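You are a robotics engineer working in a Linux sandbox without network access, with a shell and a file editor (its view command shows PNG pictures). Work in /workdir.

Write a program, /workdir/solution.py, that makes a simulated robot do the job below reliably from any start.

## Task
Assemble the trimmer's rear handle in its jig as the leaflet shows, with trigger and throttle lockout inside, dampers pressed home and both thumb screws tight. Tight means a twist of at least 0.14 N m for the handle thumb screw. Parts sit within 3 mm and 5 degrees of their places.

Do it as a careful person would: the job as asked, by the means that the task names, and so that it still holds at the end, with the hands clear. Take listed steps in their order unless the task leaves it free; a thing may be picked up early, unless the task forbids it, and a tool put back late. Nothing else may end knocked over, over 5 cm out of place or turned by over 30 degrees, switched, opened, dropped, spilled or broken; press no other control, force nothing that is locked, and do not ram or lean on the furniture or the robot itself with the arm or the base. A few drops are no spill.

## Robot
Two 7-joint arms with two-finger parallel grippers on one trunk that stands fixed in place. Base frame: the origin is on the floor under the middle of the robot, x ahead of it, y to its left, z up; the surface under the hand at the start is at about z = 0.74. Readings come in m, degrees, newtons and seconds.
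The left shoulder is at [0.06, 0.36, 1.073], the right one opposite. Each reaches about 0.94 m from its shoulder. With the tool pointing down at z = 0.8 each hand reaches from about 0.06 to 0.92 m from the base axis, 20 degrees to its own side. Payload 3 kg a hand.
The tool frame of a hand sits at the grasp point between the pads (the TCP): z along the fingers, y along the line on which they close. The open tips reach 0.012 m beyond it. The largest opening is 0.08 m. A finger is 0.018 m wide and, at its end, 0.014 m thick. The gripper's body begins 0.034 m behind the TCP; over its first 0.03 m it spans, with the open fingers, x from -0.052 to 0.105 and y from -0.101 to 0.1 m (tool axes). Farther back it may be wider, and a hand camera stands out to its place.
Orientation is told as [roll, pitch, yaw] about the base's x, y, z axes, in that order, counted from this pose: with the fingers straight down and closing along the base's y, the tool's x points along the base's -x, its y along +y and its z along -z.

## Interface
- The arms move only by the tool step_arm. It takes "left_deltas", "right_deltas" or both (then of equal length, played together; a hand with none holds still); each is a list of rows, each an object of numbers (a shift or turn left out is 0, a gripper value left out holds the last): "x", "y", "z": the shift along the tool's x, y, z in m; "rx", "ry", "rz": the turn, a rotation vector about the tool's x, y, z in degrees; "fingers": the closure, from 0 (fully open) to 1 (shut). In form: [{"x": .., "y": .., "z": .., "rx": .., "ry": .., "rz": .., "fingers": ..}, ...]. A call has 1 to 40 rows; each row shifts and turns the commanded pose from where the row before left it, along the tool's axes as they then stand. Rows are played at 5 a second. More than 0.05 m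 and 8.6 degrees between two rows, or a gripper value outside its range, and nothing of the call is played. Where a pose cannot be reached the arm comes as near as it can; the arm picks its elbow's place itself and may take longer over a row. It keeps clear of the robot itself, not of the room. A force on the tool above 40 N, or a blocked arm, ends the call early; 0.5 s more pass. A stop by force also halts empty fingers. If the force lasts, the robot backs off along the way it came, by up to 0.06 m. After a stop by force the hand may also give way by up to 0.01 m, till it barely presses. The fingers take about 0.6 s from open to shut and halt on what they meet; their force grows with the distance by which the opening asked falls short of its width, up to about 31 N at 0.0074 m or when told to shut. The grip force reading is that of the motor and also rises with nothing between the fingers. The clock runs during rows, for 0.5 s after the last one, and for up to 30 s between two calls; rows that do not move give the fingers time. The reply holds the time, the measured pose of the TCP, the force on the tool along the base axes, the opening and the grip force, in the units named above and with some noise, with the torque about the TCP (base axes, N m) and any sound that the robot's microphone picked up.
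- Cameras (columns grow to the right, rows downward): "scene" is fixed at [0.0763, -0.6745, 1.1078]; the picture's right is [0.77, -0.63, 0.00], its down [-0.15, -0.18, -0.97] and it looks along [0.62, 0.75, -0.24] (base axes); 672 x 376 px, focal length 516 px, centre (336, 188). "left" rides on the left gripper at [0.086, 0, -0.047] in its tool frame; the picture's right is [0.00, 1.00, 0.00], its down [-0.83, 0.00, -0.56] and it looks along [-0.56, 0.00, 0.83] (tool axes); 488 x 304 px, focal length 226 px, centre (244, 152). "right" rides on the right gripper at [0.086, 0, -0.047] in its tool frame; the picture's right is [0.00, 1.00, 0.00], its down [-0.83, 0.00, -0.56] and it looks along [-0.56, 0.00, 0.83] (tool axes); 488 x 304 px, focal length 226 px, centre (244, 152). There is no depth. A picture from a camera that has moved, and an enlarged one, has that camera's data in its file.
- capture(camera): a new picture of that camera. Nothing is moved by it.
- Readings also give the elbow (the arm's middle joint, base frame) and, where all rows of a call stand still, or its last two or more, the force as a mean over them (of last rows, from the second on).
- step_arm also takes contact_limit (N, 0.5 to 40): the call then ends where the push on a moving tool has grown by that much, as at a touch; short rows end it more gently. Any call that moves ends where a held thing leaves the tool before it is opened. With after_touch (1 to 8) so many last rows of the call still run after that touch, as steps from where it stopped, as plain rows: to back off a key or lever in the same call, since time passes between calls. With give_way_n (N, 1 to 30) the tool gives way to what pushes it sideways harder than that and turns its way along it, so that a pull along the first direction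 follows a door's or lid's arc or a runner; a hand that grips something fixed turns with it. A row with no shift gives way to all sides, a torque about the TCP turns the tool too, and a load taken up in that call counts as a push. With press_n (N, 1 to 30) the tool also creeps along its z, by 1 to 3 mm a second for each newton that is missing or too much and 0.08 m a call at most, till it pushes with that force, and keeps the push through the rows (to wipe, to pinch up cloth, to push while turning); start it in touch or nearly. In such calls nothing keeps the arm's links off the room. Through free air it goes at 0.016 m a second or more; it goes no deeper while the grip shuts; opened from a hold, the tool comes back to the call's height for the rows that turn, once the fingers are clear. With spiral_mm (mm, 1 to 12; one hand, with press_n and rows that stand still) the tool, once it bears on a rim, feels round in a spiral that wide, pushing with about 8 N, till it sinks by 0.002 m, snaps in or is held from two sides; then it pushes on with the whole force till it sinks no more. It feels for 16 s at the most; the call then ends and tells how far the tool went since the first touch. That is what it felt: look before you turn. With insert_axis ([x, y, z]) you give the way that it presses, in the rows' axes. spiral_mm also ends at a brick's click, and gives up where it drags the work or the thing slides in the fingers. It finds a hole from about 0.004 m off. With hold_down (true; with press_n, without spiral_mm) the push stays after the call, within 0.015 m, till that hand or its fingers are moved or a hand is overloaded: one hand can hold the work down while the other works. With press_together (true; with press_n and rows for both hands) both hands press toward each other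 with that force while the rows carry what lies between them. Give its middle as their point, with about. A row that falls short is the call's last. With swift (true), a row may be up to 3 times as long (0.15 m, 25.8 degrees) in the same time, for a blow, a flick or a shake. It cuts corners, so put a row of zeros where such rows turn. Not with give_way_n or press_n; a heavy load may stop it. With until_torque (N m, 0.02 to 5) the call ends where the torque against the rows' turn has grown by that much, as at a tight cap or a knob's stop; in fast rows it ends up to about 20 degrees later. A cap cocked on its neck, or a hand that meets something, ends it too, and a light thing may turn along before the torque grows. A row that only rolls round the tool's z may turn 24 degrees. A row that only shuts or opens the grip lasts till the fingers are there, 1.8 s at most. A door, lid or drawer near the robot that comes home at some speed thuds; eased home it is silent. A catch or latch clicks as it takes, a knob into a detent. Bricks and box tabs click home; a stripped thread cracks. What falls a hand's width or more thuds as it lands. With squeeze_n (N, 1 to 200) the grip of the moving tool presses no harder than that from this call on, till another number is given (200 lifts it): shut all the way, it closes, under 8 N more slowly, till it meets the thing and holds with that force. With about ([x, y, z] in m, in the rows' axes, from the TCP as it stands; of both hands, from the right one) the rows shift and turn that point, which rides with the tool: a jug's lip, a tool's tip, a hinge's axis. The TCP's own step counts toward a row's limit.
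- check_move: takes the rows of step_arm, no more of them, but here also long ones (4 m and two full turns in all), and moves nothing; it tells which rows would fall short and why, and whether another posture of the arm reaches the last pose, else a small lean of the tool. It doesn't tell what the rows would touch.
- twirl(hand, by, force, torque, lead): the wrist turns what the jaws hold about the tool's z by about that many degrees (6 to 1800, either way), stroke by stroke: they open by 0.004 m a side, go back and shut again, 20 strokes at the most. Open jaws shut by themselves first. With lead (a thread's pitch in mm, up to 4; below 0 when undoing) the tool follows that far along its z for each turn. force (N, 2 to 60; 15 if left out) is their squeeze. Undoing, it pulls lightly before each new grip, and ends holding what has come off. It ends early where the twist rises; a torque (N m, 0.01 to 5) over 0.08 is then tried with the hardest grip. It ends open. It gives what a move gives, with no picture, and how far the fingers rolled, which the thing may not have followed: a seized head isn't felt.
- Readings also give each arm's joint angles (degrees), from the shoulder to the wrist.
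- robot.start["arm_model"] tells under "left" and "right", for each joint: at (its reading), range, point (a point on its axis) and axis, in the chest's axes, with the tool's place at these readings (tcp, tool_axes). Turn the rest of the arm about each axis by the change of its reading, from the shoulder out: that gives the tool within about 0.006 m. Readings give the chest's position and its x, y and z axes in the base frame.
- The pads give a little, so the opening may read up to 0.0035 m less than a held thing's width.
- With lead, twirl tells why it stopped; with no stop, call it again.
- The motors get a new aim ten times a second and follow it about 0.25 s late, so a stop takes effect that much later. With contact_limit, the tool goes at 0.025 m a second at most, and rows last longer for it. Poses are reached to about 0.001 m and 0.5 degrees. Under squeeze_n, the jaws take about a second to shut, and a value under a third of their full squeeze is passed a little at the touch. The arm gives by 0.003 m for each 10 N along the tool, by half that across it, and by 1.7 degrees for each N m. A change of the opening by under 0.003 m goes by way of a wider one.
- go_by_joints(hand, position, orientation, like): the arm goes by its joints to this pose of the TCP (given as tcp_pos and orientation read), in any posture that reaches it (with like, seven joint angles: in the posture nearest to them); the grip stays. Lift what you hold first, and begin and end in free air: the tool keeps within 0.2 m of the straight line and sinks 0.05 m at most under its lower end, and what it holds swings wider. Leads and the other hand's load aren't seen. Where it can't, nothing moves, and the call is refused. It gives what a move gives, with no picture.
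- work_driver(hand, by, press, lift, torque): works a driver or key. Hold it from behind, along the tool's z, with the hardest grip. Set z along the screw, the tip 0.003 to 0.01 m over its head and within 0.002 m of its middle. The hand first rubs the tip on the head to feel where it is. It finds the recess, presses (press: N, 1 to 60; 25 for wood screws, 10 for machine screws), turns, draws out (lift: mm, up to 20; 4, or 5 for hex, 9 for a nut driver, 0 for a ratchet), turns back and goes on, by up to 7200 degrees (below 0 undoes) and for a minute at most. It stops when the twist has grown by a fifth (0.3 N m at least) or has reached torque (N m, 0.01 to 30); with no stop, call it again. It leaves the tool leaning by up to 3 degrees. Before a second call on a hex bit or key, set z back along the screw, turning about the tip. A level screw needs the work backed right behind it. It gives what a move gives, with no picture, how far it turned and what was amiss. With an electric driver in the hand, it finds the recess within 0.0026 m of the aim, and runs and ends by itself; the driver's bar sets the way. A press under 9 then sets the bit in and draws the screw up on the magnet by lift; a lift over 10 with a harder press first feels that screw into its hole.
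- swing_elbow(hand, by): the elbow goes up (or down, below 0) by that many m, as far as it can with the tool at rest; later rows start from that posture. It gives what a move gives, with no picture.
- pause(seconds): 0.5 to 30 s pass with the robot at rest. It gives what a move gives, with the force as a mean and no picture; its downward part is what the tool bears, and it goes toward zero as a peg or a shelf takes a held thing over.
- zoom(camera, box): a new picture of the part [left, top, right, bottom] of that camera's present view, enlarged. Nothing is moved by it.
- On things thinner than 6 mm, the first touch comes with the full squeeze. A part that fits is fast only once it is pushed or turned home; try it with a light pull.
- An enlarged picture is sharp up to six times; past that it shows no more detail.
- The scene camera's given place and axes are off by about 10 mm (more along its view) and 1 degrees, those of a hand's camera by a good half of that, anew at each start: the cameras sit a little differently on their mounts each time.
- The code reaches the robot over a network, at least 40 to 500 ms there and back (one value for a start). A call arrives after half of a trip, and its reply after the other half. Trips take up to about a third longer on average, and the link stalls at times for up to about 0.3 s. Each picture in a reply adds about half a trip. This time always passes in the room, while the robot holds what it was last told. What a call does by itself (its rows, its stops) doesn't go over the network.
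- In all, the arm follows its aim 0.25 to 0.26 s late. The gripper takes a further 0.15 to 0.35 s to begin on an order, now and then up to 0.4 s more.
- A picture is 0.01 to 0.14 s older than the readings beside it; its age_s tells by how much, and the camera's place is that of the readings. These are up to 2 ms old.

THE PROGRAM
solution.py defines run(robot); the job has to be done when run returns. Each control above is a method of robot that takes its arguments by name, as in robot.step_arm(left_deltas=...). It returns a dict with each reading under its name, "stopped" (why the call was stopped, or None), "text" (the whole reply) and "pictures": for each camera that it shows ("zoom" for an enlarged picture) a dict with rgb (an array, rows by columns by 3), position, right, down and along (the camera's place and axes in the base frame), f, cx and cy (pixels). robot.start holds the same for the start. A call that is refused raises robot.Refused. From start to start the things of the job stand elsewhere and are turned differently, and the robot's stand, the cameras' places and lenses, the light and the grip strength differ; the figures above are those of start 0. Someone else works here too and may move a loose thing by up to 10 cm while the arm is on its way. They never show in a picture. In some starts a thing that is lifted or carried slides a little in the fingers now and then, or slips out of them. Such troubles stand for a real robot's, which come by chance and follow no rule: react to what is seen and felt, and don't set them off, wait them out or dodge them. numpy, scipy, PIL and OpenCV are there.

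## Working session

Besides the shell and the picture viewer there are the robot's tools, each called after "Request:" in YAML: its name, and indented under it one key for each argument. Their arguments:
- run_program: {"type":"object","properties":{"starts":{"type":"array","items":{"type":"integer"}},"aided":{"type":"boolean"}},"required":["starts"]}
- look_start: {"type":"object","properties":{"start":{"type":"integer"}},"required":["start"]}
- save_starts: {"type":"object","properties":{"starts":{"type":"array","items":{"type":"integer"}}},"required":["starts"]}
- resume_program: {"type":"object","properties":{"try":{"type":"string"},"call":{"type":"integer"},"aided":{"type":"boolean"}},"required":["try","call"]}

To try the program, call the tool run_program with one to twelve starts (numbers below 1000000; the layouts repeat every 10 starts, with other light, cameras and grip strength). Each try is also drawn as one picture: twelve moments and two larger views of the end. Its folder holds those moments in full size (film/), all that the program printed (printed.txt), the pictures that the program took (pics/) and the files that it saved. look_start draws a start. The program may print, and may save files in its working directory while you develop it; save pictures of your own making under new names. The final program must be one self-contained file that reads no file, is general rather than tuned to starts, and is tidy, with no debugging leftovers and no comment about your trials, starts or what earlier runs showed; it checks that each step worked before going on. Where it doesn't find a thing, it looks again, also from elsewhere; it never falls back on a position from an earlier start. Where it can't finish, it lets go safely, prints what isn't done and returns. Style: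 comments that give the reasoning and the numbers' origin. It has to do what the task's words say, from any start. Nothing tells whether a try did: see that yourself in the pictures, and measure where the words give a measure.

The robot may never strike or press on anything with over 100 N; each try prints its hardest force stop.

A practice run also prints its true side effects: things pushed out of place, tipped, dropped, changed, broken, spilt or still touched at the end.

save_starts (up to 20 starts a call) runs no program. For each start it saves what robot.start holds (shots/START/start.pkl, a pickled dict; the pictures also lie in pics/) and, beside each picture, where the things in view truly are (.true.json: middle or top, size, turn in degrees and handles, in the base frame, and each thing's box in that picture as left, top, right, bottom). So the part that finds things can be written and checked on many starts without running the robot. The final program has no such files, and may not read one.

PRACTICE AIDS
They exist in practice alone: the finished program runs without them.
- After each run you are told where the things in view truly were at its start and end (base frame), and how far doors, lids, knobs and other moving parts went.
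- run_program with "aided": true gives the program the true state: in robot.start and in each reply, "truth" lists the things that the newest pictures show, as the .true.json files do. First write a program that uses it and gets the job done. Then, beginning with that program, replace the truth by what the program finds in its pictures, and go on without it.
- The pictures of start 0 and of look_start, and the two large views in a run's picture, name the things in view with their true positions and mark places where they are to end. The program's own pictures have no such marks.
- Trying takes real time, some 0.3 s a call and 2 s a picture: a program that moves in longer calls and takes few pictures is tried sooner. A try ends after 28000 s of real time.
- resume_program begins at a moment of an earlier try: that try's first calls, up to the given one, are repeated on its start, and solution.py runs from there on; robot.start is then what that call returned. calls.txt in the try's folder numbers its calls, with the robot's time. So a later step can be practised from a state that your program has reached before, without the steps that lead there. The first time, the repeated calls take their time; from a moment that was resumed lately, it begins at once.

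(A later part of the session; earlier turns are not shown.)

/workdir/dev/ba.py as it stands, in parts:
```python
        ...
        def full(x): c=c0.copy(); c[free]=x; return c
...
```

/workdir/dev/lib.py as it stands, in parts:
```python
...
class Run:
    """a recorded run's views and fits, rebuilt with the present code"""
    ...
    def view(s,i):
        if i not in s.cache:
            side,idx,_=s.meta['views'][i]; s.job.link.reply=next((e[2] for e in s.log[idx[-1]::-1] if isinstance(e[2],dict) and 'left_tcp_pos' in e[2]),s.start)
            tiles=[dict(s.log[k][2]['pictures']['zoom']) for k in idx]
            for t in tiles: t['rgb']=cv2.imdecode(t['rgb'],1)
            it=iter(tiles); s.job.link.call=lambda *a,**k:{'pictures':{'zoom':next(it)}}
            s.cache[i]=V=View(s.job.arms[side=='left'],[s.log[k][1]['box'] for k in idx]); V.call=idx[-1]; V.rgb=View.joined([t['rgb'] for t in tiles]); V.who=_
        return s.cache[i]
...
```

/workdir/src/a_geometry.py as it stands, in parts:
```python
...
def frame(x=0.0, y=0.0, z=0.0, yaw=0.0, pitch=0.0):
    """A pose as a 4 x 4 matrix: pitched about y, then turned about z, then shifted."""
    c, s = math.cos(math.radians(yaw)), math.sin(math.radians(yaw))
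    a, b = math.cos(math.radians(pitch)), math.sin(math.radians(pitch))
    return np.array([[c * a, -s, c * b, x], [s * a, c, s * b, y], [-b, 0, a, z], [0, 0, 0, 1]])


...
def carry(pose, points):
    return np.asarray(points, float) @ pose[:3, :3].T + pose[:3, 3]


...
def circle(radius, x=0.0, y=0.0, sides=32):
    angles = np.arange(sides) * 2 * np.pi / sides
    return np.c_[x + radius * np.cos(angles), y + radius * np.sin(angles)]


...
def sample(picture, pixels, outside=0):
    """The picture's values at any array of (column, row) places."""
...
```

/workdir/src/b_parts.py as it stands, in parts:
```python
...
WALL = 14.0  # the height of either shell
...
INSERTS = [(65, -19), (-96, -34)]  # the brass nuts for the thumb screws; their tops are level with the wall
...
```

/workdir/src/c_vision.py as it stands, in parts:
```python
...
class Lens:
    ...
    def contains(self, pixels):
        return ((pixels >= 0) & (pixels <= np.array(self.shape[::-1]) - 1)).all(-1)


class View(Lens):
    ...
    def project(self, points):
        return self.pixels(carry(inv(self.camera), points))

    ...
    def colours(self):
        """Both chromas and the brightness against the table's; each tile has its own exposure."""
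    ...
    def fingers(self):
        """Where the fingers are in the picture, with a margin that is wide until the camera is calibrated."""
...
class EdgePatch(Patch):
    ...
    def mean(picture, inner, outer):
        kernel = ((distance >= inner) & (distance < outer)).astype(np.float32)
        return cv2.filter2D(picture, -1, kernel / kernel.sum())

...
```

```bash
cd /workdir/src; cat f_bench.py
```

```text
# ---------------------------------------------------------------- the bench and what lies on it

PLAIN, FAINT = 0.55, 0.4  # scores of a part that is seen for sure, and of the least that is worth a try
RISES = np.array([5, 9, 13, 18, 24, 31, 39, 48, 57])  # from a lying spring's middle to a screw's knob on the handle


def wall_top(points):
    """Which silhouette points of the lower shell lie on its wall's top, away from gaps and shadows."""
    return (points[:, 2] > WALL - 0.1) & ~in_gap(points)


class Part:
    """A part, and where it was last seen or held."""

    def __init__(self, kind, pose, lost=False):
        self.kind, self.pose = kind, pose
        self.lost, self.laid = lost, False  # it must be looked for; it has only just been laid down there
        self.upright = True  # it stands squarely on the table, the board or its seat
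        self.seat, self.done = None, False  # its seat in the jig's frame once it is there; whether that is checked
        self.failed, self.refusals = [], 0  # grips that haven't worked on it; how often none was found
        self.misses, self.drags = 0, []  # grips that have missed it where it is; the places it was to be dragged to

    @property
    def points(self):
        return carry(self.pose, self.kind.points)

    @property
    def middle(self):
        return carry(self.pose, self.kind.solid.middle)

    def mask(self, view):
        return self.kind.solid.mask(view, inv(view.camera) @ self.pose)


class Bench:
    # Where each camera looks straight down, so that the views together cover all that the arms reach.
    SCAN = {"right": [(680, -420), (820, -280), (680, -120)], "left": [(680, 310), (820, 170), (680, 40)]}

    def __init__(self, arms):
        self.arms, self.jig, self.parts = arms, None, []
        self.footprints, self.strangeness = Heights(), []
        self.others = self.bare = None

    @property
    def table(self):
        return self.jig[2, 3] - BOARD

    @property
    def known(self):
        return [part for part in self.parts if not part.lost]

    def use(self, arm):
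        for other in self.arms:
            if other is not arm:
                other.park()

    def arms_by_distance(self, point):
        return sorted(self.arms, key=lambda arm: np.linalg.norm(arm.shoulder - point))

    def scan(self, shift=0, times=2):
        """Wide views straight down on the whole bench."""
        views = []
        for arm in reversed(self.arms):
            self.use(arm)
            own = []
            for x, y in self.SCAN[arm.side]:
                arm.travel(eye_on(np.array([x - abs(shift), y + shift, TABLE]), 180, 34, 330), opening=80)
                own.append(arm.look_wide(times))
            if arm.table_colour is None:
                # Bare table is most of what lies in front of the robot.
                spots = np.array([(x, y, TABLE) for x in range(600, 930, 5) for y in range(-450, 200, 5)])
                arm.table_colour = np.median(np.vstack([
                    sample(chroma(View.joined(view.tiles)), view.project(spots))[view.contains(view.project(spots)), :2]
                    for view in own]), 0)
            views += own
        return views

    @staticmethod
    def find_jig(views):
        """The two shells have one outline; the lower one has the brass nuts."""
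        rings = np.vstack([np.c_[circle(4.5, x, y), np.full(32, WALL)] for x, y in INSERTS])
        found = []
        for view in views:
            for score, pose in detect(LOWER_SHELL, view, TABLE + BOARD):
                pose, _ = refine(LOWER_SHELL, [view], pose, 10, (8, 8, 1, 0.01, 0.01, 8))
                brass = np.nan_to_num(sample(view.likeness("brass"), view.project(carry(pose, rings)))).mean()
                note('jig?', score, brass, as_six(pose))
                if brass > 0.5:
                    found.append((score + brass, pose))
        if not found:
            raise Trouble("the lower shell isn't seen")
        return max(found, key=first)[1]

    def calibrate(self, arm, jig):
        """Looks at both ends of the lower shell from several sides, and fits the camera's mount and the
        jig's pose at once. The first arm to do so fixes the jig's pose."""
        self.use(arm)
        corners = carry(jig, LOWER_SHELL.solid.vertices)
        views = []
        for end, turn, pitch in ((1, 180, 34), (-1, 170, 10), (1, 130, 4), (-1, 70, 10), (1, 10, 4), (-1, -50, 16)):
            point = carry(jig, (-5 + 65 * end, -5, WALL))
            arm.travel(arm.viewpoint(point, turn, pitch, 190), opening=80)
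            views.append(arm.look(corners[np.linalg.norm(corners - point, axis=1) < 110], 0))
        # Two more from opposite sides, with the shell as near as a held part will be.
        for turn in (90, -90):
            pose = hand(*carry(jig, (0, -45, PIN_TOP + 20)), yaw_of(jig) + turn)
            if arm.reaches(pose):
                arm.travel(pose)
                views.append(arm.look(carry(jig, [(0, -45, WALL)]), 45))
        arm.offset = np.mean([view.offset for view in views], 0)

        def solve(jig, mount, reach, height):
            def in_cameras(x):
                return [inv(view.nominal @ mount @ nudge(x[:6])) @ jig @ frame(*x[6:]) for view in views]

            # The task gives the mount's error as some 6 mm and 0.6 degrees.
            x, share = fit(LOWER_SHELL, views, in_cameras, (6, 6, 8, 1, 1, 1, 10, 10, height, 3), reach, wall_top)
            note('calibrated', arm.side, as_six(mount @ nudge(x[:6])), as_six(jig @ frame(*x[6:])), share)
            if share < 0.3:
                raise Trouble("the lower shell doesn't fit its pictures")
            return jig @ frame(*x[6:]), mount @ nudge(x[:6])

        jig, mount = solve(jig, np.eye(4), 20, 3)
        if self.jig is None:
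            self.jig, arm.mount = solve(self.touch_board(arm, jig), mount, 4, 0.05)
        else:
            _, arm.mount = solve(self.jig, mount, 4, 0.05)
        arm.calibrated = True

    @staticmethod
    def touch_board(arm, jig):
        """Pictures from above hardly tell a higher board from a lower camera; a touch through the shell's
        window does. Returns the jig's pose at the height that was felt."""
        touch = min((hand(*carry(jig, (0, -12, 12)), yaw_of(jig) + turn) for turn in (90, -90)),
                    key=lambda pose: abs(arm.twist(pose)))
        sunk = arm.feel(touch)
        if abs(sunk) > 8:
            raise Trouble("the jig's board isn't felt where it is seen")
        return raised(jig, -sunk)

    def survey(self, shift):
        """Finds the jig, calibrates the cameras on it, and finds the parts."""
        views = self.scan(shift)
        jig = self.find_jig(views)
        for arm in self.arms_by_distance(jig[:3, 3]):
            if not arm.calibrated:
                self.calibrate(arm, jig if self.jig is None else self.jig)
        # Of two parts that look alike the larger or plainer one comes first, and can't be found twice.
        self.parts = []
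        for kind in (UPPER_SHELL, LOCKOUT, TRIGGER, SWITCH, GUIDE, DAMPER, SCREW, SPRING):
            count = sum(kind is other for other, _ in STEPS)
            found = self.candidates(kind, views)[:count]
            self.parts += [Part(kind, pose) for pose in found]
            self.parts += [Part(kind, self.jig, lost=True) for _ in range(count - len(found))]
        self.map_bench(views)

    def conceal(self, views, sought=None):
        """Marks in the views the known things, each under the colour of what it might be taken for. If the
        upper shell is sought, it may well lie on the lower one."""
        for view in views:
            to_camera = inv(view.camera)
            masks = {"dark grey": LOWER_SHELL.solid.mask(view, to_camera @ self.jig) * (sought is not UPPER_SHELL),
                     "yellow": NUTS.mask(view, to_camera @ self.jig), "parts": np.zeros(view.shape, np.uint8)}
            for part in self.known:
                masks[part.kind.colour] = masks.get(part.kind.colour, 0) | part.mask(view)
                if part.kind is UPPER_SHELL:
                    view.lid = LID.mask(view, to_camera @ part.pose) > 0
                elif part.seat is None or part.kind is SCREW:
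                    masks["parts"] |= part.mask(view)
            view.explained = {colour: cv2.dilate(mask, np.ones((5, 5))) > 0 for colour, mask in masks.items()}
            view.explained["knob"] = view.explained["dark grey"] & ~view.lid | view.explained["parts"]
        return views

    def search(self, part):
        """Finds a lost part: where it last was, then round there, then all over the bench."""
        kind = part.kind
        last = np.r_[part.middle[:2], min(self.heights().at(part.middle), self.table + TALLEST) + 15]
        arm = self.arms_by_distance(last)[0]
        times = 4 if kind is SPRING else 2  # its turns show only when it is much enlarged

        def nearby():
            self.use(arm)
            for turn, pitch in ((180, 34), (70, 16)):
                arm.travel(arm.viewpoint(last, turn, pitch, 240), opening=80)
                yield arm.look_wide(times)

        looks = [tuple] * part.laid + [nearby, lambda: self.scan(0, times), lambda: self.scan(50, times)]
        part.laid, tried = False, []
        for look in looks:
            views = list(look())
            points = self.leads(kind, views, last) if views else [part.middle]
            while points and not any(score > PLAIN for _, score, _ in tried):
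                point = points.pop(0)
                if all(np.linalg.norm(point - other) > 4 + 0.2 * kind.solid.radius for other, _, _ in tried):
                    score, pose = self.locate(kind.fallen, point)
                    tried.append((point, score, pose))
                    if score > FAINT:  # it may have been at the edge of the pictures
                        points.insert(0, carry(pose, kind.solid.middle))
            _, score, pose = max(tried, key=operator.itemgetter(1))
            if score > PLAIN:
                break
        if score < FAINT:
            raise Missing(f"the {kind.name} is nowhere to be seen")
        self.settle(part, pose)
        if (Heights(self.others).at(part.points) > part.middle[2]).mean() > 0.3:  # it was mapped as some other thing
            self.map_bench(views)

    def leads(self, kind, views, last):
        """The points at which wide views suggest a closer look, the likeliest first."""
        poses = self.candidates(kind, views)[:2]
        leads = [(1, carry(pose, kind.solid.middle)) for pose in poses] + [(0.25, last)]
        leads += self.strays(kind, self.conceal(views), last)
        if kind is SPRING:
            leads += [(0.35, point) for point in self.rings_on_jig(views)]
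        return [point for _, point in sorted(leads, key=lambda lead: -lead[0])]

    def rings_on_jig(self, views):
        """Where the spring may stand on the board or in the shell. Other things there look like its top
        from one side, but not at the same place from several."""
        heights, found = self.heights(), []
        for view, level in itertools.product(views, self.jig[2, 3] + np.array([0, FLOOR])):
            found += [(*carry(pose, SPRING.solid.middle), score - 0.4) for score, pose in detect_spring(view, level)
                      if abs(heights.at(circle(COIL, *pose[:2, 3])).min() - level) < 1]
        points, scores = np.hsplit(np.reshape(found, (-1, 4)), [3])
        distances = np.linalg.norm(points - points[:, None], axis=2)
        votes = (distances < 2.5) @ scores
        for _ in range(2):
            if votes.any():
                note('  ring', points[votes.argmax()], votes.max())
                yield points[votes.argmax()]
                votes[distances[votes.argmax()] < 10] = 0

    def landing_spots(self, kind):
        """Where a fallen part's middle may be: a grid over table and board at several heights, and which of
        these spots count. Near the bench's edge and the leaflet only low ones do, since high ones would be
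        seen against the floor or the drawings."""
        def on_bench(points):
            return ((Heights(self.others).at(points + (20, 0, 0)) < self.table + TALLEST + 1)
                    & (carry(inv(self.jig), points)[:, 1] > -FRONT - 10))

        ground = np.mgrid[480:1000:2.5, -700:600:2.5].reshape(2, -1).T
        ground = np.c_[ground, Heights().stamp(JIG, self.jig).at(ground).clip(self.table, self.jig[2, 3])]
        ground = ground[on_bench(ground)]
        inner = on_bench(ground + (50, 0, 0)) & on_bench(ground - (35, 0, 0))
        highest = np.where(inner, 31 if kind is SCREW else 24, 13)
        highest[np.linalg.norm(ground - self.jig[:3, 3], axis=1) < 140] = RISES[-1]
        spots = ground[:, None] + RISES[:, None] * (0, 0, 1)
        possible = RISES <= highest[:, None]
        for part in self.known:
            if part.kind is UPPER_SHELL:
                possible &= spots[..., 2] > Heights().stamp(LID, part.pose).at(spots)
        return spots, possible

    def strays(self, kind, views, last):
        """The places where the views agree on a patch of the part's colour that nothing known explains, as
        (score, point). Low ones, near its last place and on bare ground, count most."""
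        (spots, possible), seen = self.landing_spots(kind), []
        for view in views:
            blur = 0.35 * kind.solid.radius * view.scale(view.on_level(view.centre, self.table))
            likeness = cv2.GaussianBlur(np.nan_to_num(view.likeness(kind.fallen.colour)), (0, 0), blur)
            likeness[view.fingers()] = np.nan
            seen.append(np.vstack([sample(likeness, view.project(some), np.nan) for some in np.array_split(spots, 4)]))
        mean, least = np.nansum(seen, 0) / np.isfinite(seen).sum(0).clip(2), np.nan_to_num(np.fmin.reduce(seen))
        near, bare = np.exp(-np.linalg.norm(spots[:, :1] - last, axis=2) / 200), Heights(self.bare).at(spots[:, :1])
        scores = possible * (mean + least) / 2 * (1 - RISES / 400) * (0.6 + 0.4 * near) * (0.6 + 0.4 * bare)
        found, lid = [], self.jig[2, 3] + 2 * WALL
        while scores.max() > 0.12 and len(found) < 4:
            point = spots[np.unravel_index(scores.argmax(), scores.shape)]
            if kind is SCREW and point[2] > lid:  # too faint there to tell whether it stands on its knob or its tip
                point[2] = lid + 17
            found.append((scores.max(), point))
            note('  stray', point, scores.max())
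            scores[np.linalg.norm(spots[:, 0, :2] - point[:2], axis=1) < kind.solid.radius + 8] = 0
        return found

    def look_round(self, arm, point, radius, sides=((150, 34), (140, 0), (30, 0))):
        """Close views of a place: straight down, and aslant from two sides."""
        self.use(arm)
        corners, views = point + radius * np.vstack([np.eye(3), -np.eye(3)]), []
        for turn, pitch in sides:
            arm.travel(arm.viewpoint(point, turn, pitch, 160 + radius / 2), opening=80)
            views.append(arm.look(corners))
        return views

    def locate(self, kind, point):
        """Looks closely for a lost part near the point; returns how well it is seen, and its pose."""
        heights = self.heights()
        views = self.conceal(self.look_round(self.arms_by_distance(point)[0], point, 1.3 * kind.solid.radius + 8), kind)
        score, pose = recognise(kind, views, point, heights)
        if kind is SPRING and (score < PLAIN or lean_of(pose) < 15):  # if it stands, its turns hardly show
            level = heights.at(circle(COIL, *point[:2])).min()
            for _, guess in detect_spring(views[0], level):
                standing, plain = spring_from_above(views[:1], guess)
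                if plain > 0.3 and np.linalg.norm(guess[:2, 3] - point[:2]) < 15:
                    score, pose = 1.0, standing
        note('  located', kind.name, score, *(() if pose is None else (carry(pose, kind.solid.middle), 'lean', lean_of(pose), 'yaw', yaw_of(pose))))
        return score, pose

    def settle(self, part, pose):
        """Takes up the pose in which a lost part is seen."""
        kind = part.kind
        if kind.reversible:
            # The way up can't be seen. Most likely it has toppled once, about a line that has stayed as it was.
            pose = max(pose, kind.overturned(pose), key=lambda one: 3 * one[2, 2] + (
                one[:3, 2] @ part.pose[:3, 2] if kind.round else np.trace(one[:3, :3].T @ part.pose[:3, :3])))
        level = eased(pose, kind.solid.middle, 180)
        levels = {UPPER_SHELL: [-BOARD, WALL], SCREW: [-BOARD]}.get(kind, [-BOARD, 0, FLOOR])
        drop = min((level[2, 3] - self.jig[2, 3] - z for z in levels), key=abs)
        doubt = 2.5 if kind is UPPER_SHELL else 5 if kind.flat else 10  # the wider the part, the surer its lean
        part.upright = bool(lean_of(pose) < doubt and abs(drop) < 2.5)
        part.pose, part.lost = raised(level, -drop) if part.upright else pose, False
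        if kind is SCREW and not part.upright:
            self.settle_screw(part)
        note('  settled', kind.name, part.upright, part.middle, lean_of(part.pose), drop)

    def settle_screw(self, screw):
        """Pictures tell a screw's lean to a few degrees only, but on anything level it has just a few ways to rest."""
        lean, middle = lean_of(screw.pose), SCREW.solid.middle
        for seat in (self.jig @ frame(x, y, WALL) for x, y in INSERTS):  # it may be in its hole, and even turned in
            shift = screw.middle - carry(seat, middle)
            if lean < 45 and np.linalg.norm(shift[:2]) < 4 and -8 < shift[2] < 5:
                screw.pose, screw.upright = seat, True
                return
        under = self.heights(screw).at(np.array([screw.middle, screw.pose[:3, 3]]))
        for rest, height in {0: middle[2], **SCREW_RESTS}.items():
            drop = screw.middle[2] - under[0] - height
            if abs(lean - rest) < 8 and np.ptp(under) < 0.5 and abs(drop) < 2.5:
                screw.pose = raised(eased(screw.pose, middle, lean - rest), -drop)

    def candidates(self, kind, views):
        """Poses in which the views show a further part of this kind on the table, the likeliest first."""
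        found = []
        for view in views:
            explained = JIG.mask(view, inv(view.camera) @ self.jig)
            for part in self.known:
                explained |= part.mask(view)
            for score, pose in detect(kind, view, self.table):
                if explained[kind.solid.mask(view, inv(view.camera) @ pose) > 0].mean() < 0.4:
                    found.append((score, pose, view))
        found.sort(key=lambda item: -item[0])
        places = []
        while found:
            score, pose, view = found[0]
            middle, close = carry(pose, kind.solid.middle), 6 + 0.3 * kind.solid.radius
            near = [np.linalg.norm(carry(other, kind.solid.middle) - middle) < close for _, other, _ in found]
            found = [item for item, same in zip(found, near) if not same]
            if self.on_bare_table(kind, pose, view):
                if kind is not SPRING:
                    pose = refine(kind, [view], pose, 4, (3, 3, 0.01, 0.01, 0.01, 6))[0]
                places.append((score + 0.1 * min(sum(near) - 1, 2), pose))
        places.sort(key=lambda place: -place[0])
        note(kind.name, [(round(float(s), 2), *p[:2, 3].round().astype(int).tolist(), round(yaw_of(p))) for s, p in places[:4]])
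        return [pose for score, pose in places if score > (0.75 if kind is SPRING else 0.5)]

    @staticmethod
    def on_bare_table(kind, pose, view):
        """Whether there is table round the part, as there isn't round the leaflet's drawings."""
        size = view.scale(pose[:3, 3])
        distance = cv2.distanceTransform(1 - kind.solid.mask(view, inv(view.camera) @ pose), cv2.DIST_L2, 3)
        around = (distance > 5 * size) & (distance < 15 * size) & ~view.fingers()
        a, b, _ = view.colours()
        return around.any() and (np.hypot(a, b)[around] < 0.15).mean() > 0.3

    def map_bench(self, views):
        """Notes where the table is bare, and how high the things that aren't parts may stand."""
        cells = np.stack(np.meshgrid(*[np.arange(0, n, 2.0) for n in Heights.SHAPE], indexing="ij"), -1)
        spots = np.dstack([cells + Heights.CORNER + 0.5, np.full(cells.shape[:2], self.table + 3)])
        for view in views:
            a, b, light = view.colours()
            picture = np.where(view.fingers(), np.nan, np.maximum(np.hypot(a, b) / 0.13, -light / 0.9))
            self.strangeness.append(sample(picture.astype(np.float32), view.project(spots), np.nan))
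        strange = np.fmin.reduce(self.strangeness)  # table seen from one side is table
        self.footprints.stamp(JIG, self.jig)
        for part in self.known:
            self.footprints.stamp(part.kind.solid, part.pose)
        known = cv2.dilate(self.footprints.grid[::2, ::2], np.ones((9, 9))) > 0
        taken = cv2.morphologyEx(((strange > 1) & ~known).astype(np.uint8), cv2.MORPH_OPEN, np.ones((2, 2)))
        taken = cv2.morphologyEx(taken, cv2.MORPH_CLOSE, np.ones((9, 9))) > 0
        x = spots[..., 0]
        on_bench = carry(inv(self.jig), spots)[..., 1] > -FRONT
        bare = ~taken & (np.isfinite(strange) | known) & on_bench
        # Behind the last bare spot of each strip stands the leaflet.
        back = np.maximum(np.where(bare, x, 0).max(0), self.jig[0, 3] + 120)
        heights = np.zeros(x.shape)
        count, labels = cv2.connectedComponents((taken & on_bench & (x < back)).astype(np.uint8))
        for thing in (labels == label for label in range(1, count)):
            rectangle = cv2.minAreaRect(cv2.findNonZero(thing.astype(np.uint8)))
            if np.allclose(2 * np.sort(rectangle[1]), BLOCK[:2], atol=14):  # in places its wood looks like the table
                cv2.fillConvexPoly(heights, cv2.boxPoints(rectangle).round().astype(np.int32), BLOCK[2])
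            else:
                heights[thing] = TALLEST
        heights, self.bare = (np.float32(np.kron(grid, np.ones((2, 2)))) for grid in (self.table + heights, bare))
        self.others = np.maximum(heights, leaflet_from(back.repeat(2)), dtype=np.float32)
        for arm in self.arms:
            arm.room = Heights(self.others)

    def heights(self, without=None):
        heights = Heights(self.others).stamp(JIG, self.jig)
        for part in self.known:
            if part is not without:
                heights.stamp(part.kind.solid, part.pose)
                if part.kind is SPRING and part.seat is not None:  # it has play on its pin, and turns at a touch
                    heights.stamp(disc(8.5, 0, 0, SPRING_TOP), part.pose)
        return heights

    def rests(self, part, heights):
        """Upright poses at a few spots, well apart, with bare table all round for the part and the fingers."""
        solid = part.kind.solid
        free = ((self.bare > 0) & (heights.grid < self.table + 1)).astype(np.uint8)
        room = Heights(cv2.distanceTransform(free, cv2.DIST_L2, 5))
        spots = np.mgrid[560:860:10, -450:400:10].reshape(2, -1).T
        spots = spots[room.at(spots) > min(solid.radius + 25, 65)]
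        # In easy reach, but back from the table's edge, and on the way from the part to the jig.
        order = (np.maximum(spots[:, 0] - 700, 3 * (700 - spots[:, 0]))
                 + 0.3 * np.linalg.norm(spots - part.middle[:2], axis=1)
                 + 0.5 * np.linalg.norm(spots - self.jig[:2, 3], axis=1)).argsort()
        chosen = []
        for spot in spots[order]:
            if all(np.linalg.norm(spot - other) > 55 for other in chosen):
                chosen.append(spot)
        poses = [frame(*spot, self.table, yaw_of(self.jig) + yaw) @ frame(*-solid.middle[:2])
                 for spot in chosen[:12] for yaw in range(0, 360, 30)]
        return [pose for pose in poses if room.at(carry(pose, solid.vertices)).min() >= 12]

    def look_at_jig(self, arm):
        """Looks down on the jig. The lower shell has a millimetre of play in it, so it is measured anew."""
        self.use(arm)
        arm.travel(arm.viewpoint(carry(self.jig, (0, 0, WALL)), 165, 34, 180), opening=80)
        view = arm.look(carry(self.jig, LOWER_SHELL.solid.vertices))
        pose, share = refine(LOWER_SHELL, [view], self.jig, 3, (2, 2, 0.01, 0.01, 0.01, 1), trusted=wall_top,
                             heights=self.heights())
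        note('  shell', as_six(pose), share, 'change', as_six(inv(self.jig) @ pose))
        if share > 0.5:
            self.jig = pose
        return view
```

```bash
cd /workdir/dev; cat t65.py; echo ------; cat t61.py; echo -----; cat lib.py; ls ../runs | tail -40 | tr '\n' ' '; df -h /workdir | tail -1
```

```text
from lib import *
r=Run(sys.argv[1]); ims=[]; print([a.table_colour for a in r.job.arms])
for i in map(int,sys.argv[3:]):
    v=r.view(i); L=v.likeness(sys.argv[2])
    ims+=[cv2.resize(x,(488,304),interpolation=cv2.INTER_AREA) for x in (v.rgb,np.dstack([(255*np.nan_to_num(L)).astype(np.uint8)]*3))]
sheet(ims,'a',2)
------
from lib import *
import lib; lib.note=lambda *a:None
def survey(r):
    b=r.job.bench; views=[r.view(i) for i in range(6)]
    b.scan=lambda s:views; b.find_jig=lambda v:b.jig; b.survey(0); return b
if __name__=='__main__':
  ims=[]
  for run in sys.argv[1:]:
    b=survey(Run(run))
    im=np.dstack([((b.heights().grid-735)*3).clip(0,255)]*2+[b.bare*120]).astype(np.uint8)[100:,100:1270]
    ims.append(cv2.resize(im,None,fx=.4,fy=.4))
  sheet(ims,'a',3)
-----
import glob,pickle,sys,re,time
from PIL import Image
exec(''.join(open(f).read() for f in sorted(glob.glob('/workdir/src/[a-z]_*.py'))))
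np.set_printoptions(suppress=True,linewidth=160)
def loadlog(run):
    start,log=pickle.load(open(glob.glob(f'/workdir/runs/{run}*/log.pkl')[0],'rb'))
    for n,k,r in log:
        if isinstance(r,dict):
            for p in r.get('pictures',{}).values(): p['rgb']=cv2.imdecode(p['rgb'],1)
    return start,log
class Done(Exception): pass
class Replay:
    """feeds the recorded replies back; moves are matched loosely"""
    class Refused(Exception): pass
    def __init__(s,run): s.start,s.log=loadlog(run); s.i=0
    def __getattr__(s,name):
        def f(**k):
            if s.i>=len(s.log): raise Done('log ended')
            n,kk,r=s.log[s.i]; s.i+=1
            if n!=name: raise Done(f'call {s.i}: log has {n}, asked {name}')
            if isinstance(r,str): raise s.Refused(r)
            return r
        return f
_init=View.__init__
ALL=[]
def draw(view,items,gam=0.8):
    im=np.ascontiguousarray((255*(view.rgb/255.)**gam).astype(np.uint8))
    f=view.fingers().astype(np.uint8); im[(f>0)&(cv2.erode(f,np.ones((3,3)))==0)]=(255,0,255)
    for solid,pose in [(s,p) for k,p in items for s,_ in k.looks]:
        ic=inv(view.camera)@pose; p,n=solid.silhouette(view,ic,int(65*solid.radius**.5))
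        for x,y in np.round(view.pixels(carry(ic,p))).astype(int): im[y,x]=(0,255,255)
    return np.ascontiguousarray(im[::-1,::-1])
def sheet(ims,out,cols=4):
    h=max(i.shape[0] for i in ims); w=max(i.shape[1] for i in ims); W=np.zeros((h*((len(ims)+cols-1)//cols),w*cols,3),np.uint8)
    for k,im in enumerate(ims): W[k//cols*h:k//cols*h+im.shape[0],k%cols*w:k%cols*w+im.shape[1]]=im
    Image.fromarray(W).save('/workdir/pics/'+out+'.png')
KINDS={k.name:k for k in [LOWER_SHELL]+[k for k,_ in STEPS]}
class Run:
    """a recorded run's views and fits, rebuilt with the present code"""
    def __init__(s,run):
        s.dir=glob.glob(f'/workdir/runs/{run}*/')[0]
        s.start,s.log=pickle.load(open(s.dir+'log.pkl','rb')); s.meta=m=pickle.load(open(s.dir+'meta.pkl','rb'))
        class R: start=s.start
        s.job=j=Job(R); j.jig=j.bench.jig=m['jig']; s.fits=m['fits']; s.cache={}
        for a in j.arms: a.mount,_,a.table_colour=m['arms'][a.side]; a.calibrated=True
        for a in j.arms: a.offset=m.get('offsets',{}).get(a.side,np.zeros(3))
    def view(s,i):
        if i not in s.cache:
            side,idx,_=s.meta['views'][i]; s.job.link.reply=next((e[2] for e in s.log[idx[-1]::-1] if isinstance(e[2],dict) and 'left_tcp_pos' in e[2]),s.start)
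            tiles=[dict(s.log[k][2]['pictures']['zoom']) for k in idx]
            for t in tiles: t['rgb']=cv2.imdecode(t['rgb'],1)
            it=iter(tiles); s.job.link.call=lambda *a,**k:{'pictures':{'zoom':next(it)}}
            s.cache[i]=V=View(s.job.arms[side=='left'],[s.log[k][1]['box'] for k in idx]); V.call=idx[-1]; V.rgb=View.joined([t['rgb'] for t in tiles]); V.who=_
        return s.cache[i]
def label(im,t): cv2.putText(im,t,(3,14),0,0.5,(255,255,255),2); cv2.putText(im,t,(3,14),0,0.5,(0,0,0),1); return im
028_start32 028_start33 028_start34 028_start35 028_start36 028_start37 028_start38 028_start39 028_start40 028_start41 029_start42 029_start43 030_start42 031_start42 031_start43 032_start30 032_start31 032_start34 032_start42 033_start30 033_start31 033_start34 033_start42 034_start30 034_start31 034_start32 034_start33 034_start34 034_start36 035_start35 035_start37 035_start38 035_start39 036_start44 036_start45 036_start46 036_start47 036_start48 036_start49 036_start50 /dev/vda        252G  4.2G   77G   6% /
```

```bash
cd /workdir/dev; cat truth.py; cat ../src/b_parts.py; ls ../runs/*/meta.pkl | wc -l; ls ../shots | tr '\n' ' '
```

```text
# truth.py RUN name lo-hi : the true state of things with that name over the calls
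import pickle,sys,glob
start,log=pickle.load(open(glob.glob(f'/workdir/runs/{sys.argv[1]}*/log.pkl')[0],'rb'))
lo,hi=map(int,sys.argv[3].split('-')) if len(sys.argv)>3 else (0,9999)
last=None
for i,(n,k,r) in enumerate(log):
    if lo<=i+1<=hi and isinstance(r,dict) and 'truth' in r:
        T=r['truth']; T=T if isinstance(T,list) else T.get('things',T)
        s=sorted((*[round(1000*v) for v in t['centre']],t.get('yaw'),t.get('tilt')) for t in T if sys.argv[2] in t['name'])
        if s and s!=last: print(i+1,n,r.get('time_s',''),s); last=s


# ---------------------------------------------------------------- the handle and its parts
# All sizes were measured on the parts by triangulation with the hand cameras. The jig's frame has x
# along the handle toward its dampers, y toward the lockout, and z = 0 on the board. Each part's frame
# has its origin on its axis (or pivot) at its foot.

BOARD = 12.0  # the jig board's top over the table
FRONT = 215.0  # the bench reaches 224 mm from the jig's origin toward the robot
BLOCK = (44.0, 120.0, 26.0)  # the wooden screw block
TALLEST = 45.0  # of the other things within reach, the line head's housing is the tallest, at 42 mm
FLOOR = 4.0  # the lower shell's floor, on which the inner parts stand
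WALL = 14.0  # the height of either shell
OUTLINE = divided(rounded([(x, y, 16) for x, y in [
    (101, -62), (101, 26), (66, 62), (-25, 52), (-92, 24), (-112, -14), (-109, -62)]]))
WINDOW = divided(rounded([(x, y, 11.5) for x, y in [
    (48, -38), (54, -9), (36, 20), (-19, 16), (-70, -6), (-84, -22), (-83, -38)]]))
WALL_GAPS = [(-55, 20, 30, 70), (19, 44, 5, 25), (77, 89, 35, 55), (95, 105, -25, -13)]  # x and y ranges
INSERTS = [(65, -19), (-96, -34)]  # the brass nuts for the thumb screws; their tops are level with the wall
PINS = [(80, 4), (80, -43), (0, 29), (40, 38), (-56, 20), (20, -50), (-84.5, 4.5)]
PIN_TOP = 23.0
# The shell's two pockets and the jig's six stops: x, y, yaw, length, width and top.
BLOCKS = [(91.5, -19, 0, 18, 18, WALL), (75, 35.5, -45.8, 26, 18, WALL),
          (43, 64, 6, 24, 10, 11), (-76, 35, 23, 24, 10, 11), (-116, -29, 93, 24, 10, 11),
          (-68, -67, 0, 28, 10, 11), (60, -67, 0, 28, 10, 11), (106, 4.5, 90, 22, 10, 11)]


def in_gap(points):
    x, y = points[..., 0], points[..., 1]
    return np.any([(x > x0) & (x < x1) & (y > y0) & (y < y1) for x0, x1, y0, y1 in WALL_GAPS], 0)


def wall(outline):
    """Pieces of the 3 mm wall that runs inside an outline."""
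    outer = divided(outline, 5)
    inner = inset(outer, 3)
    pieces = np.stack([outer, np.roll(outer, -1, 0), np.roll(inner, -1, 0), inner], 1)
    return [prism(piece, 0, WALL) for piece in pieces[~in_gap(pieces.mean(1))]]


NUTS = Solid(*[prism(circle(6, x, y, 12), FLOOR, WALL) for x, y in INSERTS])
JIG = Solid(prism(box(-139.5, 130.5, -89, 89), -BOARD, 0), prism(OUTLINE, 0, FLOOR, window=WINDOW),
            *wall(OUTLINE), *wall(inset(WINDOW, -3)), *NUTS.bodies,
            *[prism(circle(2.7, x, y, 8), 0, PIN_TOP) for x, y in PINS],
            *[prism(circle(5, x, y, 8), 0, WALL) for x, y in PINS[-2:]],  # the upper shell's pins stand on posts
            *[carry(frame(x, y, 0, yaw), prism(box(-a / 2, a / 2, -b / 2, b / 2), 0, top))
              for x, y, yaw, a, b, top in BLOCKS])


class Kind:
    """What is known of a sort of part.

    colour: its class in COLOURS.  entry: how far over its seat it first meets its pin or pocket.
    grips: (x, y, direction of closing, width, cost) of the places where the fingers may take it.
    tips: heights of the fingertips over its foot; the higher one clears the lower shell's wall.
    marks: further (solid, colour) that it is known by.  traits: "round" if its outline is the same
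    at any yaw, "any yaw" if its yaw doesn't matter, "reversible" if it looks the same upside down,
    "flat" if it is much wider than high.
    """

    def __init__(self, name, solid, colour, entry=0.0, grips=(), tips=(4.0, 11.5), marks=(), traits=()):
        self.name, self.solid, self.colour, self.entry = name, solid, colour, entry
        self.grips, self.tips, self.looks = grips, tips, [(solid, colour), *marks]
        self.round, self.any_yaw, self.reversible, self.flat = (
            trait in traits for trait in ("round", "any yaw", "reversible", "flat"))
        self.points = np.vstack([solid.vertices, (0, 0, 0)])  # with a screw's tip
        self.fallen = self  # what is looked for once it is lost

    def overturned(self, pose):
        """The pose upside down, with the same outline: the switch's button lies along y, the guide's rod along x."""
        middle = self.solid.middle
        half_turn = np.diag([-1.0, 1, -1, 1] if middle[1] > 1 else [1.0, -1, -1, 1])
        return pose @ frame(*middle) @ half_turn @ frame(*-middle)


def all_round(width):
    return [(0, 0, direction, width, 0) for direction in range(0, 180, 15)]


def disc(radius, x, y, z):
    return Solid(prism(circle(radius, x, y), z - 0.05, z))


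def lever(corners):
    return Solid(prism(rounded(corners), 0, 19, 0.5), prism(circle(7.95), 0, 19, 0.5))


LOWER_SHELL = Kind("lower shell", Solid(prism(OUTLINE, 0, WALL, window=WINDOW)), "grey",
                   marks=[(disc(6.2, x, y, WALL), "brass") for x, y in INSERTS])
DAMPER = Kind("damper", Solid(prism(circle(9), 0, 19, 1.4)), "blue", 17, all_round(18),
              traits=("round", "any yaw", "reversible"))
GUIDE = Kind("cable guide", Solid(prism(box(-6, 6, -6, 6), 0, 18, 0.3), rod(3.3, (0, 0, 8.9), 18.1, 0, 0.7)),
             "yellow", 11, [(0, 0, 90, 12, 0), (0, 0, 0, 12, 0), (6.05, 0, 0, 24.1, 8)], (4.0, 13.1),
             traits=("reversible",))
SWITCH = Kind("stop switch", Solid(prism(box(-9.9, 9.9, -6.5, 6.5), 0, 18, 0.3),
                                   prism(box(-4.8, 4.8, 5, 15.7), 2.6, 14.9, 0.8)),
              "red", 11, [(0, 0, 0, 20, 0), (0, 4.6, 90, 22.2, 6)], traits=("reversible",))
# The spring's radii, pitch, leg length and height. Its upper leg leaves the coil on x, and runs along y.
COIL, WIRE, PITCH, LEG, SPRING_TOP = 4.5, 0.65, 1.82, 6.0, 17.5
# Pinched from other directions than these four, the spring turns in the fingers until it is in one of them.
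SPRING = Kind("return spring", Solid(prism(circle(5.2), 0.4, 17.8, 0.5)), "striped", 20,
              [(0, 0, direction, 10.5, direction < 90) for direction in (22.5, 67.5, 112.5, 157.5)],
              traits=("round", "reversible"))
TRIGGER = Kind("trigger", lever([(-4.4, 8, 2), (-19, 2.1, 2), (-19.2, -25.8, 0), (-32.1, -36.7, 2),
                                 (-30.1, -44.9, 2), (-10.1, -41.1, 2), (0.9, -28.2, 2), (7.9, -1, 0)]),
               "yellow", 20, [(-21, -38.7, -49.8, 17.5, 1), (-6.5, -15, 0, 25, 0), (-12.7, -18.8, 56, 61.3, 12)],
               traits=("flat",))
LOCKOUT = Kind("throttle lockout", lever([(-7, 3.7, 0), (7, -3, 0), (17, 13, 0), (52, 23, 0), (64.9, 21.9, 0),
                                          (66, 13, 2), (74, 13.1, 2), (75, 47, 2), (40, 43.1, 2), (8.1, 25.3, 2)]),
               "red", 20, [(6.2, 9.8, -33.5, 15.3, 0), (33, 28.5, -68, 21, 1)], traits=("flat",))
UPPER_SHELL = Kind("upper shell", Solid(prism(OUTLINE, 0, WALL, 1.2, WINDOW)), "dark grey", 10,
                   [(x, -50, 90, 24, abs(x + 5) / 30) for x in (-60, -40, -20, 0, 25)]
                   + [(-97, -30, 3, 26.5, 3), (76, -23, -6, 50, 3), (-50, 22, 113, 36, 2)], (1.8,),
                   marks=[(disc(3.2, x, y, WALL), "hole") for x, y in INSERTS], traits=("flat",))
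KNOB, SHANK = 24.0, 4.8  # the shank's length under the 10 mm high knob, and its thickness
SCREW = Kind("thumb screw", Solid(prism(circle(10.75), KNOB + 0.1, KNOB + 9.9, 0.3)), "dark grey", WALL, all_round(22),
             (KNOB - 4, KNOB + 1), traits=("round", "any yaw"))
# The leans at which it can lie (on its tip and the knob's edge, or on the knob's side), each with the
# height of the knob's middle.
SCREW_RESTS = {70: 12.2, 90: 10.8}
# A screw that has fallen is looked for whole, with its collar and shank, but round the knob's middle.
FALLEN_SCREW = SCREW.fallen = Kind(SCREW.name, Solid(
    *SCREW.solid.bodies, prism(circle(5.3, sides=16), KNOB - 3, KNOB + 0.1),
    prism(circle(SHANK / 2, sides=12), 0, KNOB - 3), middle=SCREW.solid.middle), "knob", traits=("round",))
LID = Solid(prism(inset(OUTLINE, 3), WALL - 0.1, WALL, window=inset(WINDOW, -3)))  # the upper shell's flat top
LID_SPOTS = np.array([(x, y, WALL) for x, y in PINS])

# The leaflet's steps 2 to 9 (step 1, the lower shell, is in the jig): each part and its seat.
# A screw's seat is where it stands on its nut before it is turned.
STEPS = [(DAMPER, frame(80, 4, FLOOR)), (DAMPER, frame(80, -43, FLOOR)),
         (GUIDE, frame(91.55, -18.9, FLOOR)), (SWITCH, frame(75.9, 36.6, FLOOR, -45.8)),
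         (SPRING, frame(0, 29, FLOOR)), (TRIGGER, frame(40, 38, FLOOR)), (LOCKOUT, frame(-56, 20, FLOOR)),
         (UPPER_SHELL, frame(0, 0, WALL))] + [(SCREW, frame(x, y, WALL)) for x, y in INSERTS]
72
0 1 10 11 12 13 14 15 16 17 18 19 2 3 4 5 6 7 8 9 
```

```bash
cd /workdir/dev; cat > t66.py <<'E'
from lib import *
import os
seen={}
for d in sorted(glob.glob('/workdir/runs/*/meta.pkl')):
    n=d.split('/')[-2]; seen[int(n.split('start')[1])]=n
r=Run('036_start48')
T=r.start['truth']; print(type(T)); T=T if isinstance(T,list) else T.get('things',T)
for t in T: print(t)
print(seen)
E
./py t66.py | cut -c1-260
```

```text
<class 'list'>
{'name': 'upper handle shell', 'centre': [0.886, 0.216, 0.747], 'size': [0.213, 0.123, 0.014], 'yaw': 162.0, 'tilt': 0, 'foot_top_z': [0.74, 0.754]}
{'name': 'throttle trigger', 'centre': [0.621, -0.034, 0.749], 'size': [0.039, 0.052, 0.019], 'yaw': 49.0, 'tilt': 0, 'foot_top_z': [0.74, 0.759]}
{'name': 'throttle lockout lever', 'centre': [0.643, 0.22, 0.749], 'size': [0.082, 0.055, 0.019], 'yaw': 9.0, 'tilt': 0, 'foot_top_z': [0.74, 0.759]}
{'name': 'return spring', 'centre': [0.888, 0.084, 0.749], 'size': [0.011, 0.011, 0.018], 'yaw': -93.0, 'tilt': 0, 'foot_top_z': [0.74, 0.758]}
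{'name': 'stop switch', 'centre': [0.807, -0.447, 0.749], 'size': [0.02, 0.022, 0.018], 'yaw': -161.0, 'tilt': 0, 'foot_top_z': [0.74, 0.758]}
{'name': 'throttle cable guide', 'centre': [0.681, -0.249, 0.749], 'size': [0.024, 0.012, 0.018], 'yaw': 154.0, 'tilt': 0, 'foot_top_z': [0.74, 0.758]}
{'name': 'vibration damper', 'centre': [0.771, -0.297, 0.749], 'size': [0.018, 0.018, 0.019], 'yaw': 70.0, 'tilt': 0, 'foot_top_z': [0.74, 0.759]}
{'name': 'vibration damper', 'centre': [0.608, -0.203, 0.749], 'size': [0.018, 0.018, 0.019], 'yaw': 8.0, 'tilt': 0, 'foot_top_z': [0.74, 0.759]}
{'name': 'handle thumb screw', 'centre': [0.597, -0.306, 0.757], 'size': [0.022, 0.022, 0.034], 'yaw': 25.0, 'tilt': 0, 'foot_top_z': [0.74, 0.774]}
{'name': 'handle thumb screw', 'centre': [0.57, -0.151, 0.757], 'size': [0.022, 0.022, 0.034], 'yaw': -26.0, 'tilt': 0, 'foot_top_z': [0.74, 0.774]}
{'name': 'line eyelet', 'centre': [0.665, -0.51, 0.75], 'size': [0.008, 0.022, 0.02], 'yaw': -90.0, 'tilt': 0, 'foot_top_z': [0.74, 0.76]}
{'name': 'lower handle shell', 'centre': [0.769, -0.099, 0.763], 'size': [0.213, 0.123, 0.022], 'yaw': -90.0, 'tilt': 0, 'foot_top_z': [0.752, 0.774]}
{'name': 'line eyelet', 'centre': [0.665, -0.585, 0.75], 'size': [0.008, 0.022, 0.02], 'yaw': -84.0, 'tilt': 0, 'foot_top_z': [0.74, 0.76]}
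{0: '022_start0', 1: '019_start1', 3: '022_start3', 4: '013_start4', 5: '017_start5', 2: '018_start2', 6: '017_start6', 7: '017_start7', 8: '017_start8', 9: '017_start9', 10: '023_start10', 12: '023_start12', 14: '023_start14', 15: '023_start15', 16: '024_star
```

```bash
cd /workdir/dev; cat > t66.py <<'E'
from lib import *
import os
seen={}
for d in sorted(glob.glob('/workdir/runs/*/meta.pkl')):
    n=d.split('/')[-2]; seen[int(n.split('start')[1])]=n
rings = np.vstack([np.c_[circle(4.5, x, y), np.full(32, WALL)] for x, y in INSERTS])
strip=np.array([(x,y,WALL) for x in range(-90,90,4) for y in (-54,-50,-46)]+[(x,y,WALL) for x in (72,80,88) for y in range(-50,20,4)],float)
out=[]
for s,n in sorted(seen.items()):
    if s<19: continue
    r=Run(n); things={}
    Ts=[r.start]+[e[2] for e in r.log[:45] if isinstance(e[2],dict)]
    for R in Ts:
        for t in R.get('truth',[]):
            things.setdefault((t['name'],tuple(np.round(t['centre'][:2],2))),t)
    for i in range(6):
        v=r.view(i); a,b,l=v.colours(); P=np.dstack([a,b,l])
        tab=(np.hypot(a,b)<0.05)&(abs(l)<0.2); tr=np.median(v.rgb[tab],0)
        def stat(name,pts):
            px=v.project(pts); ok=v.contains(px)&(sample(v.fingers().astype(np.float32),px)<0.1)
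            if ok.mean()>0.9: out.append((s,i,name,*np.median(sample(P,px[ok]),0),*tr,*np.median(sample(v.rgb.astype(np.float32),px[ok]),0),*px.mean(0)))
        stat('nut',carry(r.job.bench.jig,rings)); stat('lower',carry(r.job.bench.jig,strip-(0,0,10)))
        for (name,_),t in things.items():
            c=np.array(t['centre'])*1000
            if name.startswith('upper'): stat('upper',carry(frame(*c[:2],740,t['yaw'])@frame(5,0),strip))
            if 'handle thumb' in name: stat('knob',np.c_[circle(5,*c[:2]),np.full(32,774)])
            if 'damper' in name: stat('damper',np.c_[circle(6,*c[:2]),np.full(32,759)])
            if 'stop sw' in name: stat('switch',np.c_[circle(3,*c[:2]),np.full(32,758)])
            if 'guide' in name: stat('guide',np.c_[circle(2,*c[:2]),np.full(32,756)])
    del r
pickle.dump(out,open('cols.pkl','wb'))
for name in ('upper','lower','nut','knob','damper','switch','guide'):
    A=np.array([o[3:] for o in out if o[2]==name]); print(name,len(A)); print(np.percentile(A[:,:9],[0,3,25,50,75,97,100],axis=0).round(2))
E
time ./py t66.py
```

```text
Traceback (most recent call last):
  File "/workdir/dev/t66.py", line 11, in <module>
    r=Run(n); things={}
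  File "/workdir/dev/lib.py", line 42, in __init__
    s.start,s.log=pickle.load(open(s.dir+'log.pkl','rb')); s.meta=m=pickle.load(open(s.dir+'meta.pkl','rb'))
                              ~~~~^^^^^^^^^^^^^^^^^^^^^^
FileNotFoundError: [Errno 2] No such file or directory: '/workdir/runs/027_start20/log.pkl'

real	0m0.786s
user	0m0.863s
sys	0m0.123s
```

```bash
cd /workdir/dev; sed -i "s#runs/\*/meta.pkl#runs/*/log.pkl#; s/if s<19: continue/if not os.path.exists(f'..\/runs\/{n}\/meta.pkl'): continue/" t66.py; ls ../runs/*/log.pkl | cut -d/ -f3 | tr '\n' ' '; time ./py t66.py
```

```text
010_start0 010_start2 010_start5 011_start0 012_start0 012_start1 012_start3 012_start4 013_start0 013_start3 013_start4 014_start3 014_start5 015_start0 016_start0 017_start1 017_start2 017_start3 017_start5 017_start7 017_start8 017_start9 018_start1 018_start3 022_start3 023_start10 023_start14 023_start15 025_start19 026_start17 027_start24 027_start26 028_start31 028_start32 028_start34 028_start38 028_start40 028_start41 034_start30 034_start31 034_start32 034_start33 034_start34 034_start36 035_start35 035_start37 035_start38 035_start39 036_start44 036_start45 036_start46 036_start47 036_start48 036_start49 036_start50 Traceback (most recent call last):
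  File "/workdir/dev/t66.py", line 22, in <module>
    stat('nut',carry(r.job.bench.jig,rings)); stat('lower',carry(r.job.bench.jig,strip-(0,0,10)))
               ~~~~~^^^^^^^^^^^^^^^^^^^^^^^
  File "<string>", line 50, in carry
TypeError: 'NoneType' object is not subscriptable

real	0m1.490s
user	0m1.372s
sys	0m0.119s
```

```bash
cd /workdir/dev; sed -i "s/r=Run(n); things={}/r=Run(n); things={}\n    if r.job.bench.jig is None or int(n[:3])<17: continue/" t66.py; time ./py t66.py
```

```text
upper 72
[[ -0.13   0.24  -0.67 135.   116.    81.    59.91  59.25  58.93]
 [ -0.12   0.25  -0.64 138.13 121.13  88.    64.46  60.34  60.2 ]
 [ -0.12   0.26  -0.56 156.75 131.5   97.    74.17  70.    68.02]
 [ -0.11   0.27  -0.52 163.   138.   103.    80.27  76.86  76.05]
 [ -0.11   0.28  -0.44 177.   151.25 111.    89.81  87.18  83.5 ]
 [ -0.1    0.3   -0.33 191.87 161.87 120.   102.96  99.62  98.93]
 [ -0.09   0.3   -0.31 196.   171.   128.   114.35 107.57 105.02]]
lower 81
[[ -0.15   0.23  -1.03 135.   116.    81.    44.55  42.03  41.7 ]
 [ -0.15   0.25  -0.96 138.8  120.6   89.8   46.56  46.35  45.35]
 [ -0.14   0.28  -0.88 163.   138.   101.    57.66  55.97  56.66]
 [ -0.13   0.29  -0.75 172.   147.   109.    67.16  64.1   62.44]
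 [ -0.12   0.31  -0.61 184.   158.   116.    77.41  76.36  75.44]
 [ -0.09   0.32  -0.43 203.   174.6  128.6   95.56  93.    92.77]
 [ -0.07   0.34  -0.39 207.   184.   137.   107.5  104.22 106.75]]
nut 101
[[ -0.06  -0.72  -0.92 135.   116.    81.    57.83  40.67  21.69]
 [ -0.03  -0.64  -0.76 139.   122.    88.    77.79  65.04  28.42]
 [  0.01  -0.57  -0.36 162.   137.   100.   163.46 121.36  52.49]
 [  0.07  -0.45  -0.16 170.   145.   108.   185.86 150.1   68.28]
 [  0.11  -0.35  -0.02 184.   157.   115.   224.15 181.93  93.51]
 [  0.15  -0.12   0.19 200.   171.   128.   247.98 215.31 125.06]
 [  0.19  -0.02   0.21 207.   184.   137.   251.82 224.91 142.95]]
knob 189
[[ -0.13   0.15  -1.32 135.   116.    80.    30.15  27.16  23.73]
 [ -0.12   0.18  -1.21 137.   119.    88.28  34.64  31.54  28.38]
 [ -0.09   0.2   -1.11 166.   140.   103.    46.32  42.99  39.05]
 [ -0.08   0.23  -1.02 175.   149.   112.    54.17  49.34  45.74]
 [ -0.07   0.25  -0.86 189.   161.   120.    63.46  57.97  56.06]
 [ -0.05   0.3   -0.58 206.36 179.72 131.36  86.39  83.25  81.97]
 [ -0.03   0.32  -0.41 210.   184.   137.    97.74  94.96  95.57]]
damper 196
[[ -0.82   0.75  -0.73 135.   116.    80.    27.2   52.12  91.5 ]
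 [ -0.79   0.77  -0.65 139.7  119.    85.    30.73  59.89 103.79]
 [ -0.76   0.8   -0.5  165.   138.   103.    39.81  75.16 134.36]
 [ -0.73   0.83  -0.46 175.5  149.   112.    46.94  86.57 151.31]
 [ -0.69   0.85  -0.43 188.25 161.   120.    55.48  98.69 169.68]
 [ -0.63   0.89  -0.39 207.   181.3  132.    63.53 112.26 190.12]
 [ -0.58   0.91  -0.13 211.   184.   137.    72.18 125.8  203.82]]
switch 99
[[  0.58   0.01  -0.99 135.   116.    81.   116.53  28.79  22.87]
 [  0.83   0.02  -0.91 139.82 119.    88.76 129.86  30.98  23.92]
 [  1.08   0.04  -0.73 166.   138.   102.   168.5   40.25  31.91]
 [  1.17   0.09  -0.67 178.   151.   112.   187.45  46.23  36.06]
 [  1.22   0.12  -0.61 188.5  161.   120.   205.95  56.18  44.31]
 [  1.32   0.21  -0.41 207.06 181.12 132.12 230.2   79.82  75.6 ]
 [  1.4    0.27  -0.16 211.   184.   137.   250.22 108.13 103.54]]
guide 96
[[ -0.04  -1.53  -1.24 135.   116.    81.    76.25  45.79   3.41]
 [  0.01  -1.29  -1.13 139.7  119.    88.4   86.04  52.07   7.17]
 [  0.11  -0.87  -0.66 162.   138.   102.   121.48  83.04  23.08]
 [  0.15  -0.75  -0.28 173.   147.5  109.5  169.71 127.49  45.65]
 [  0.2   -0.63  -0.11 188.   160.   118.   208.84 158.6   59.48]
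 [  0.33  -0.39   0.09 205.15 175.05 131.45 246.17 206.61  89.01]
 [  0.35  -0.3    0.21 211.   184.   137.   254.77 229.3  105.69]]
real	0m13.428s
user	0m11.711s
sys	0m0.859s
```

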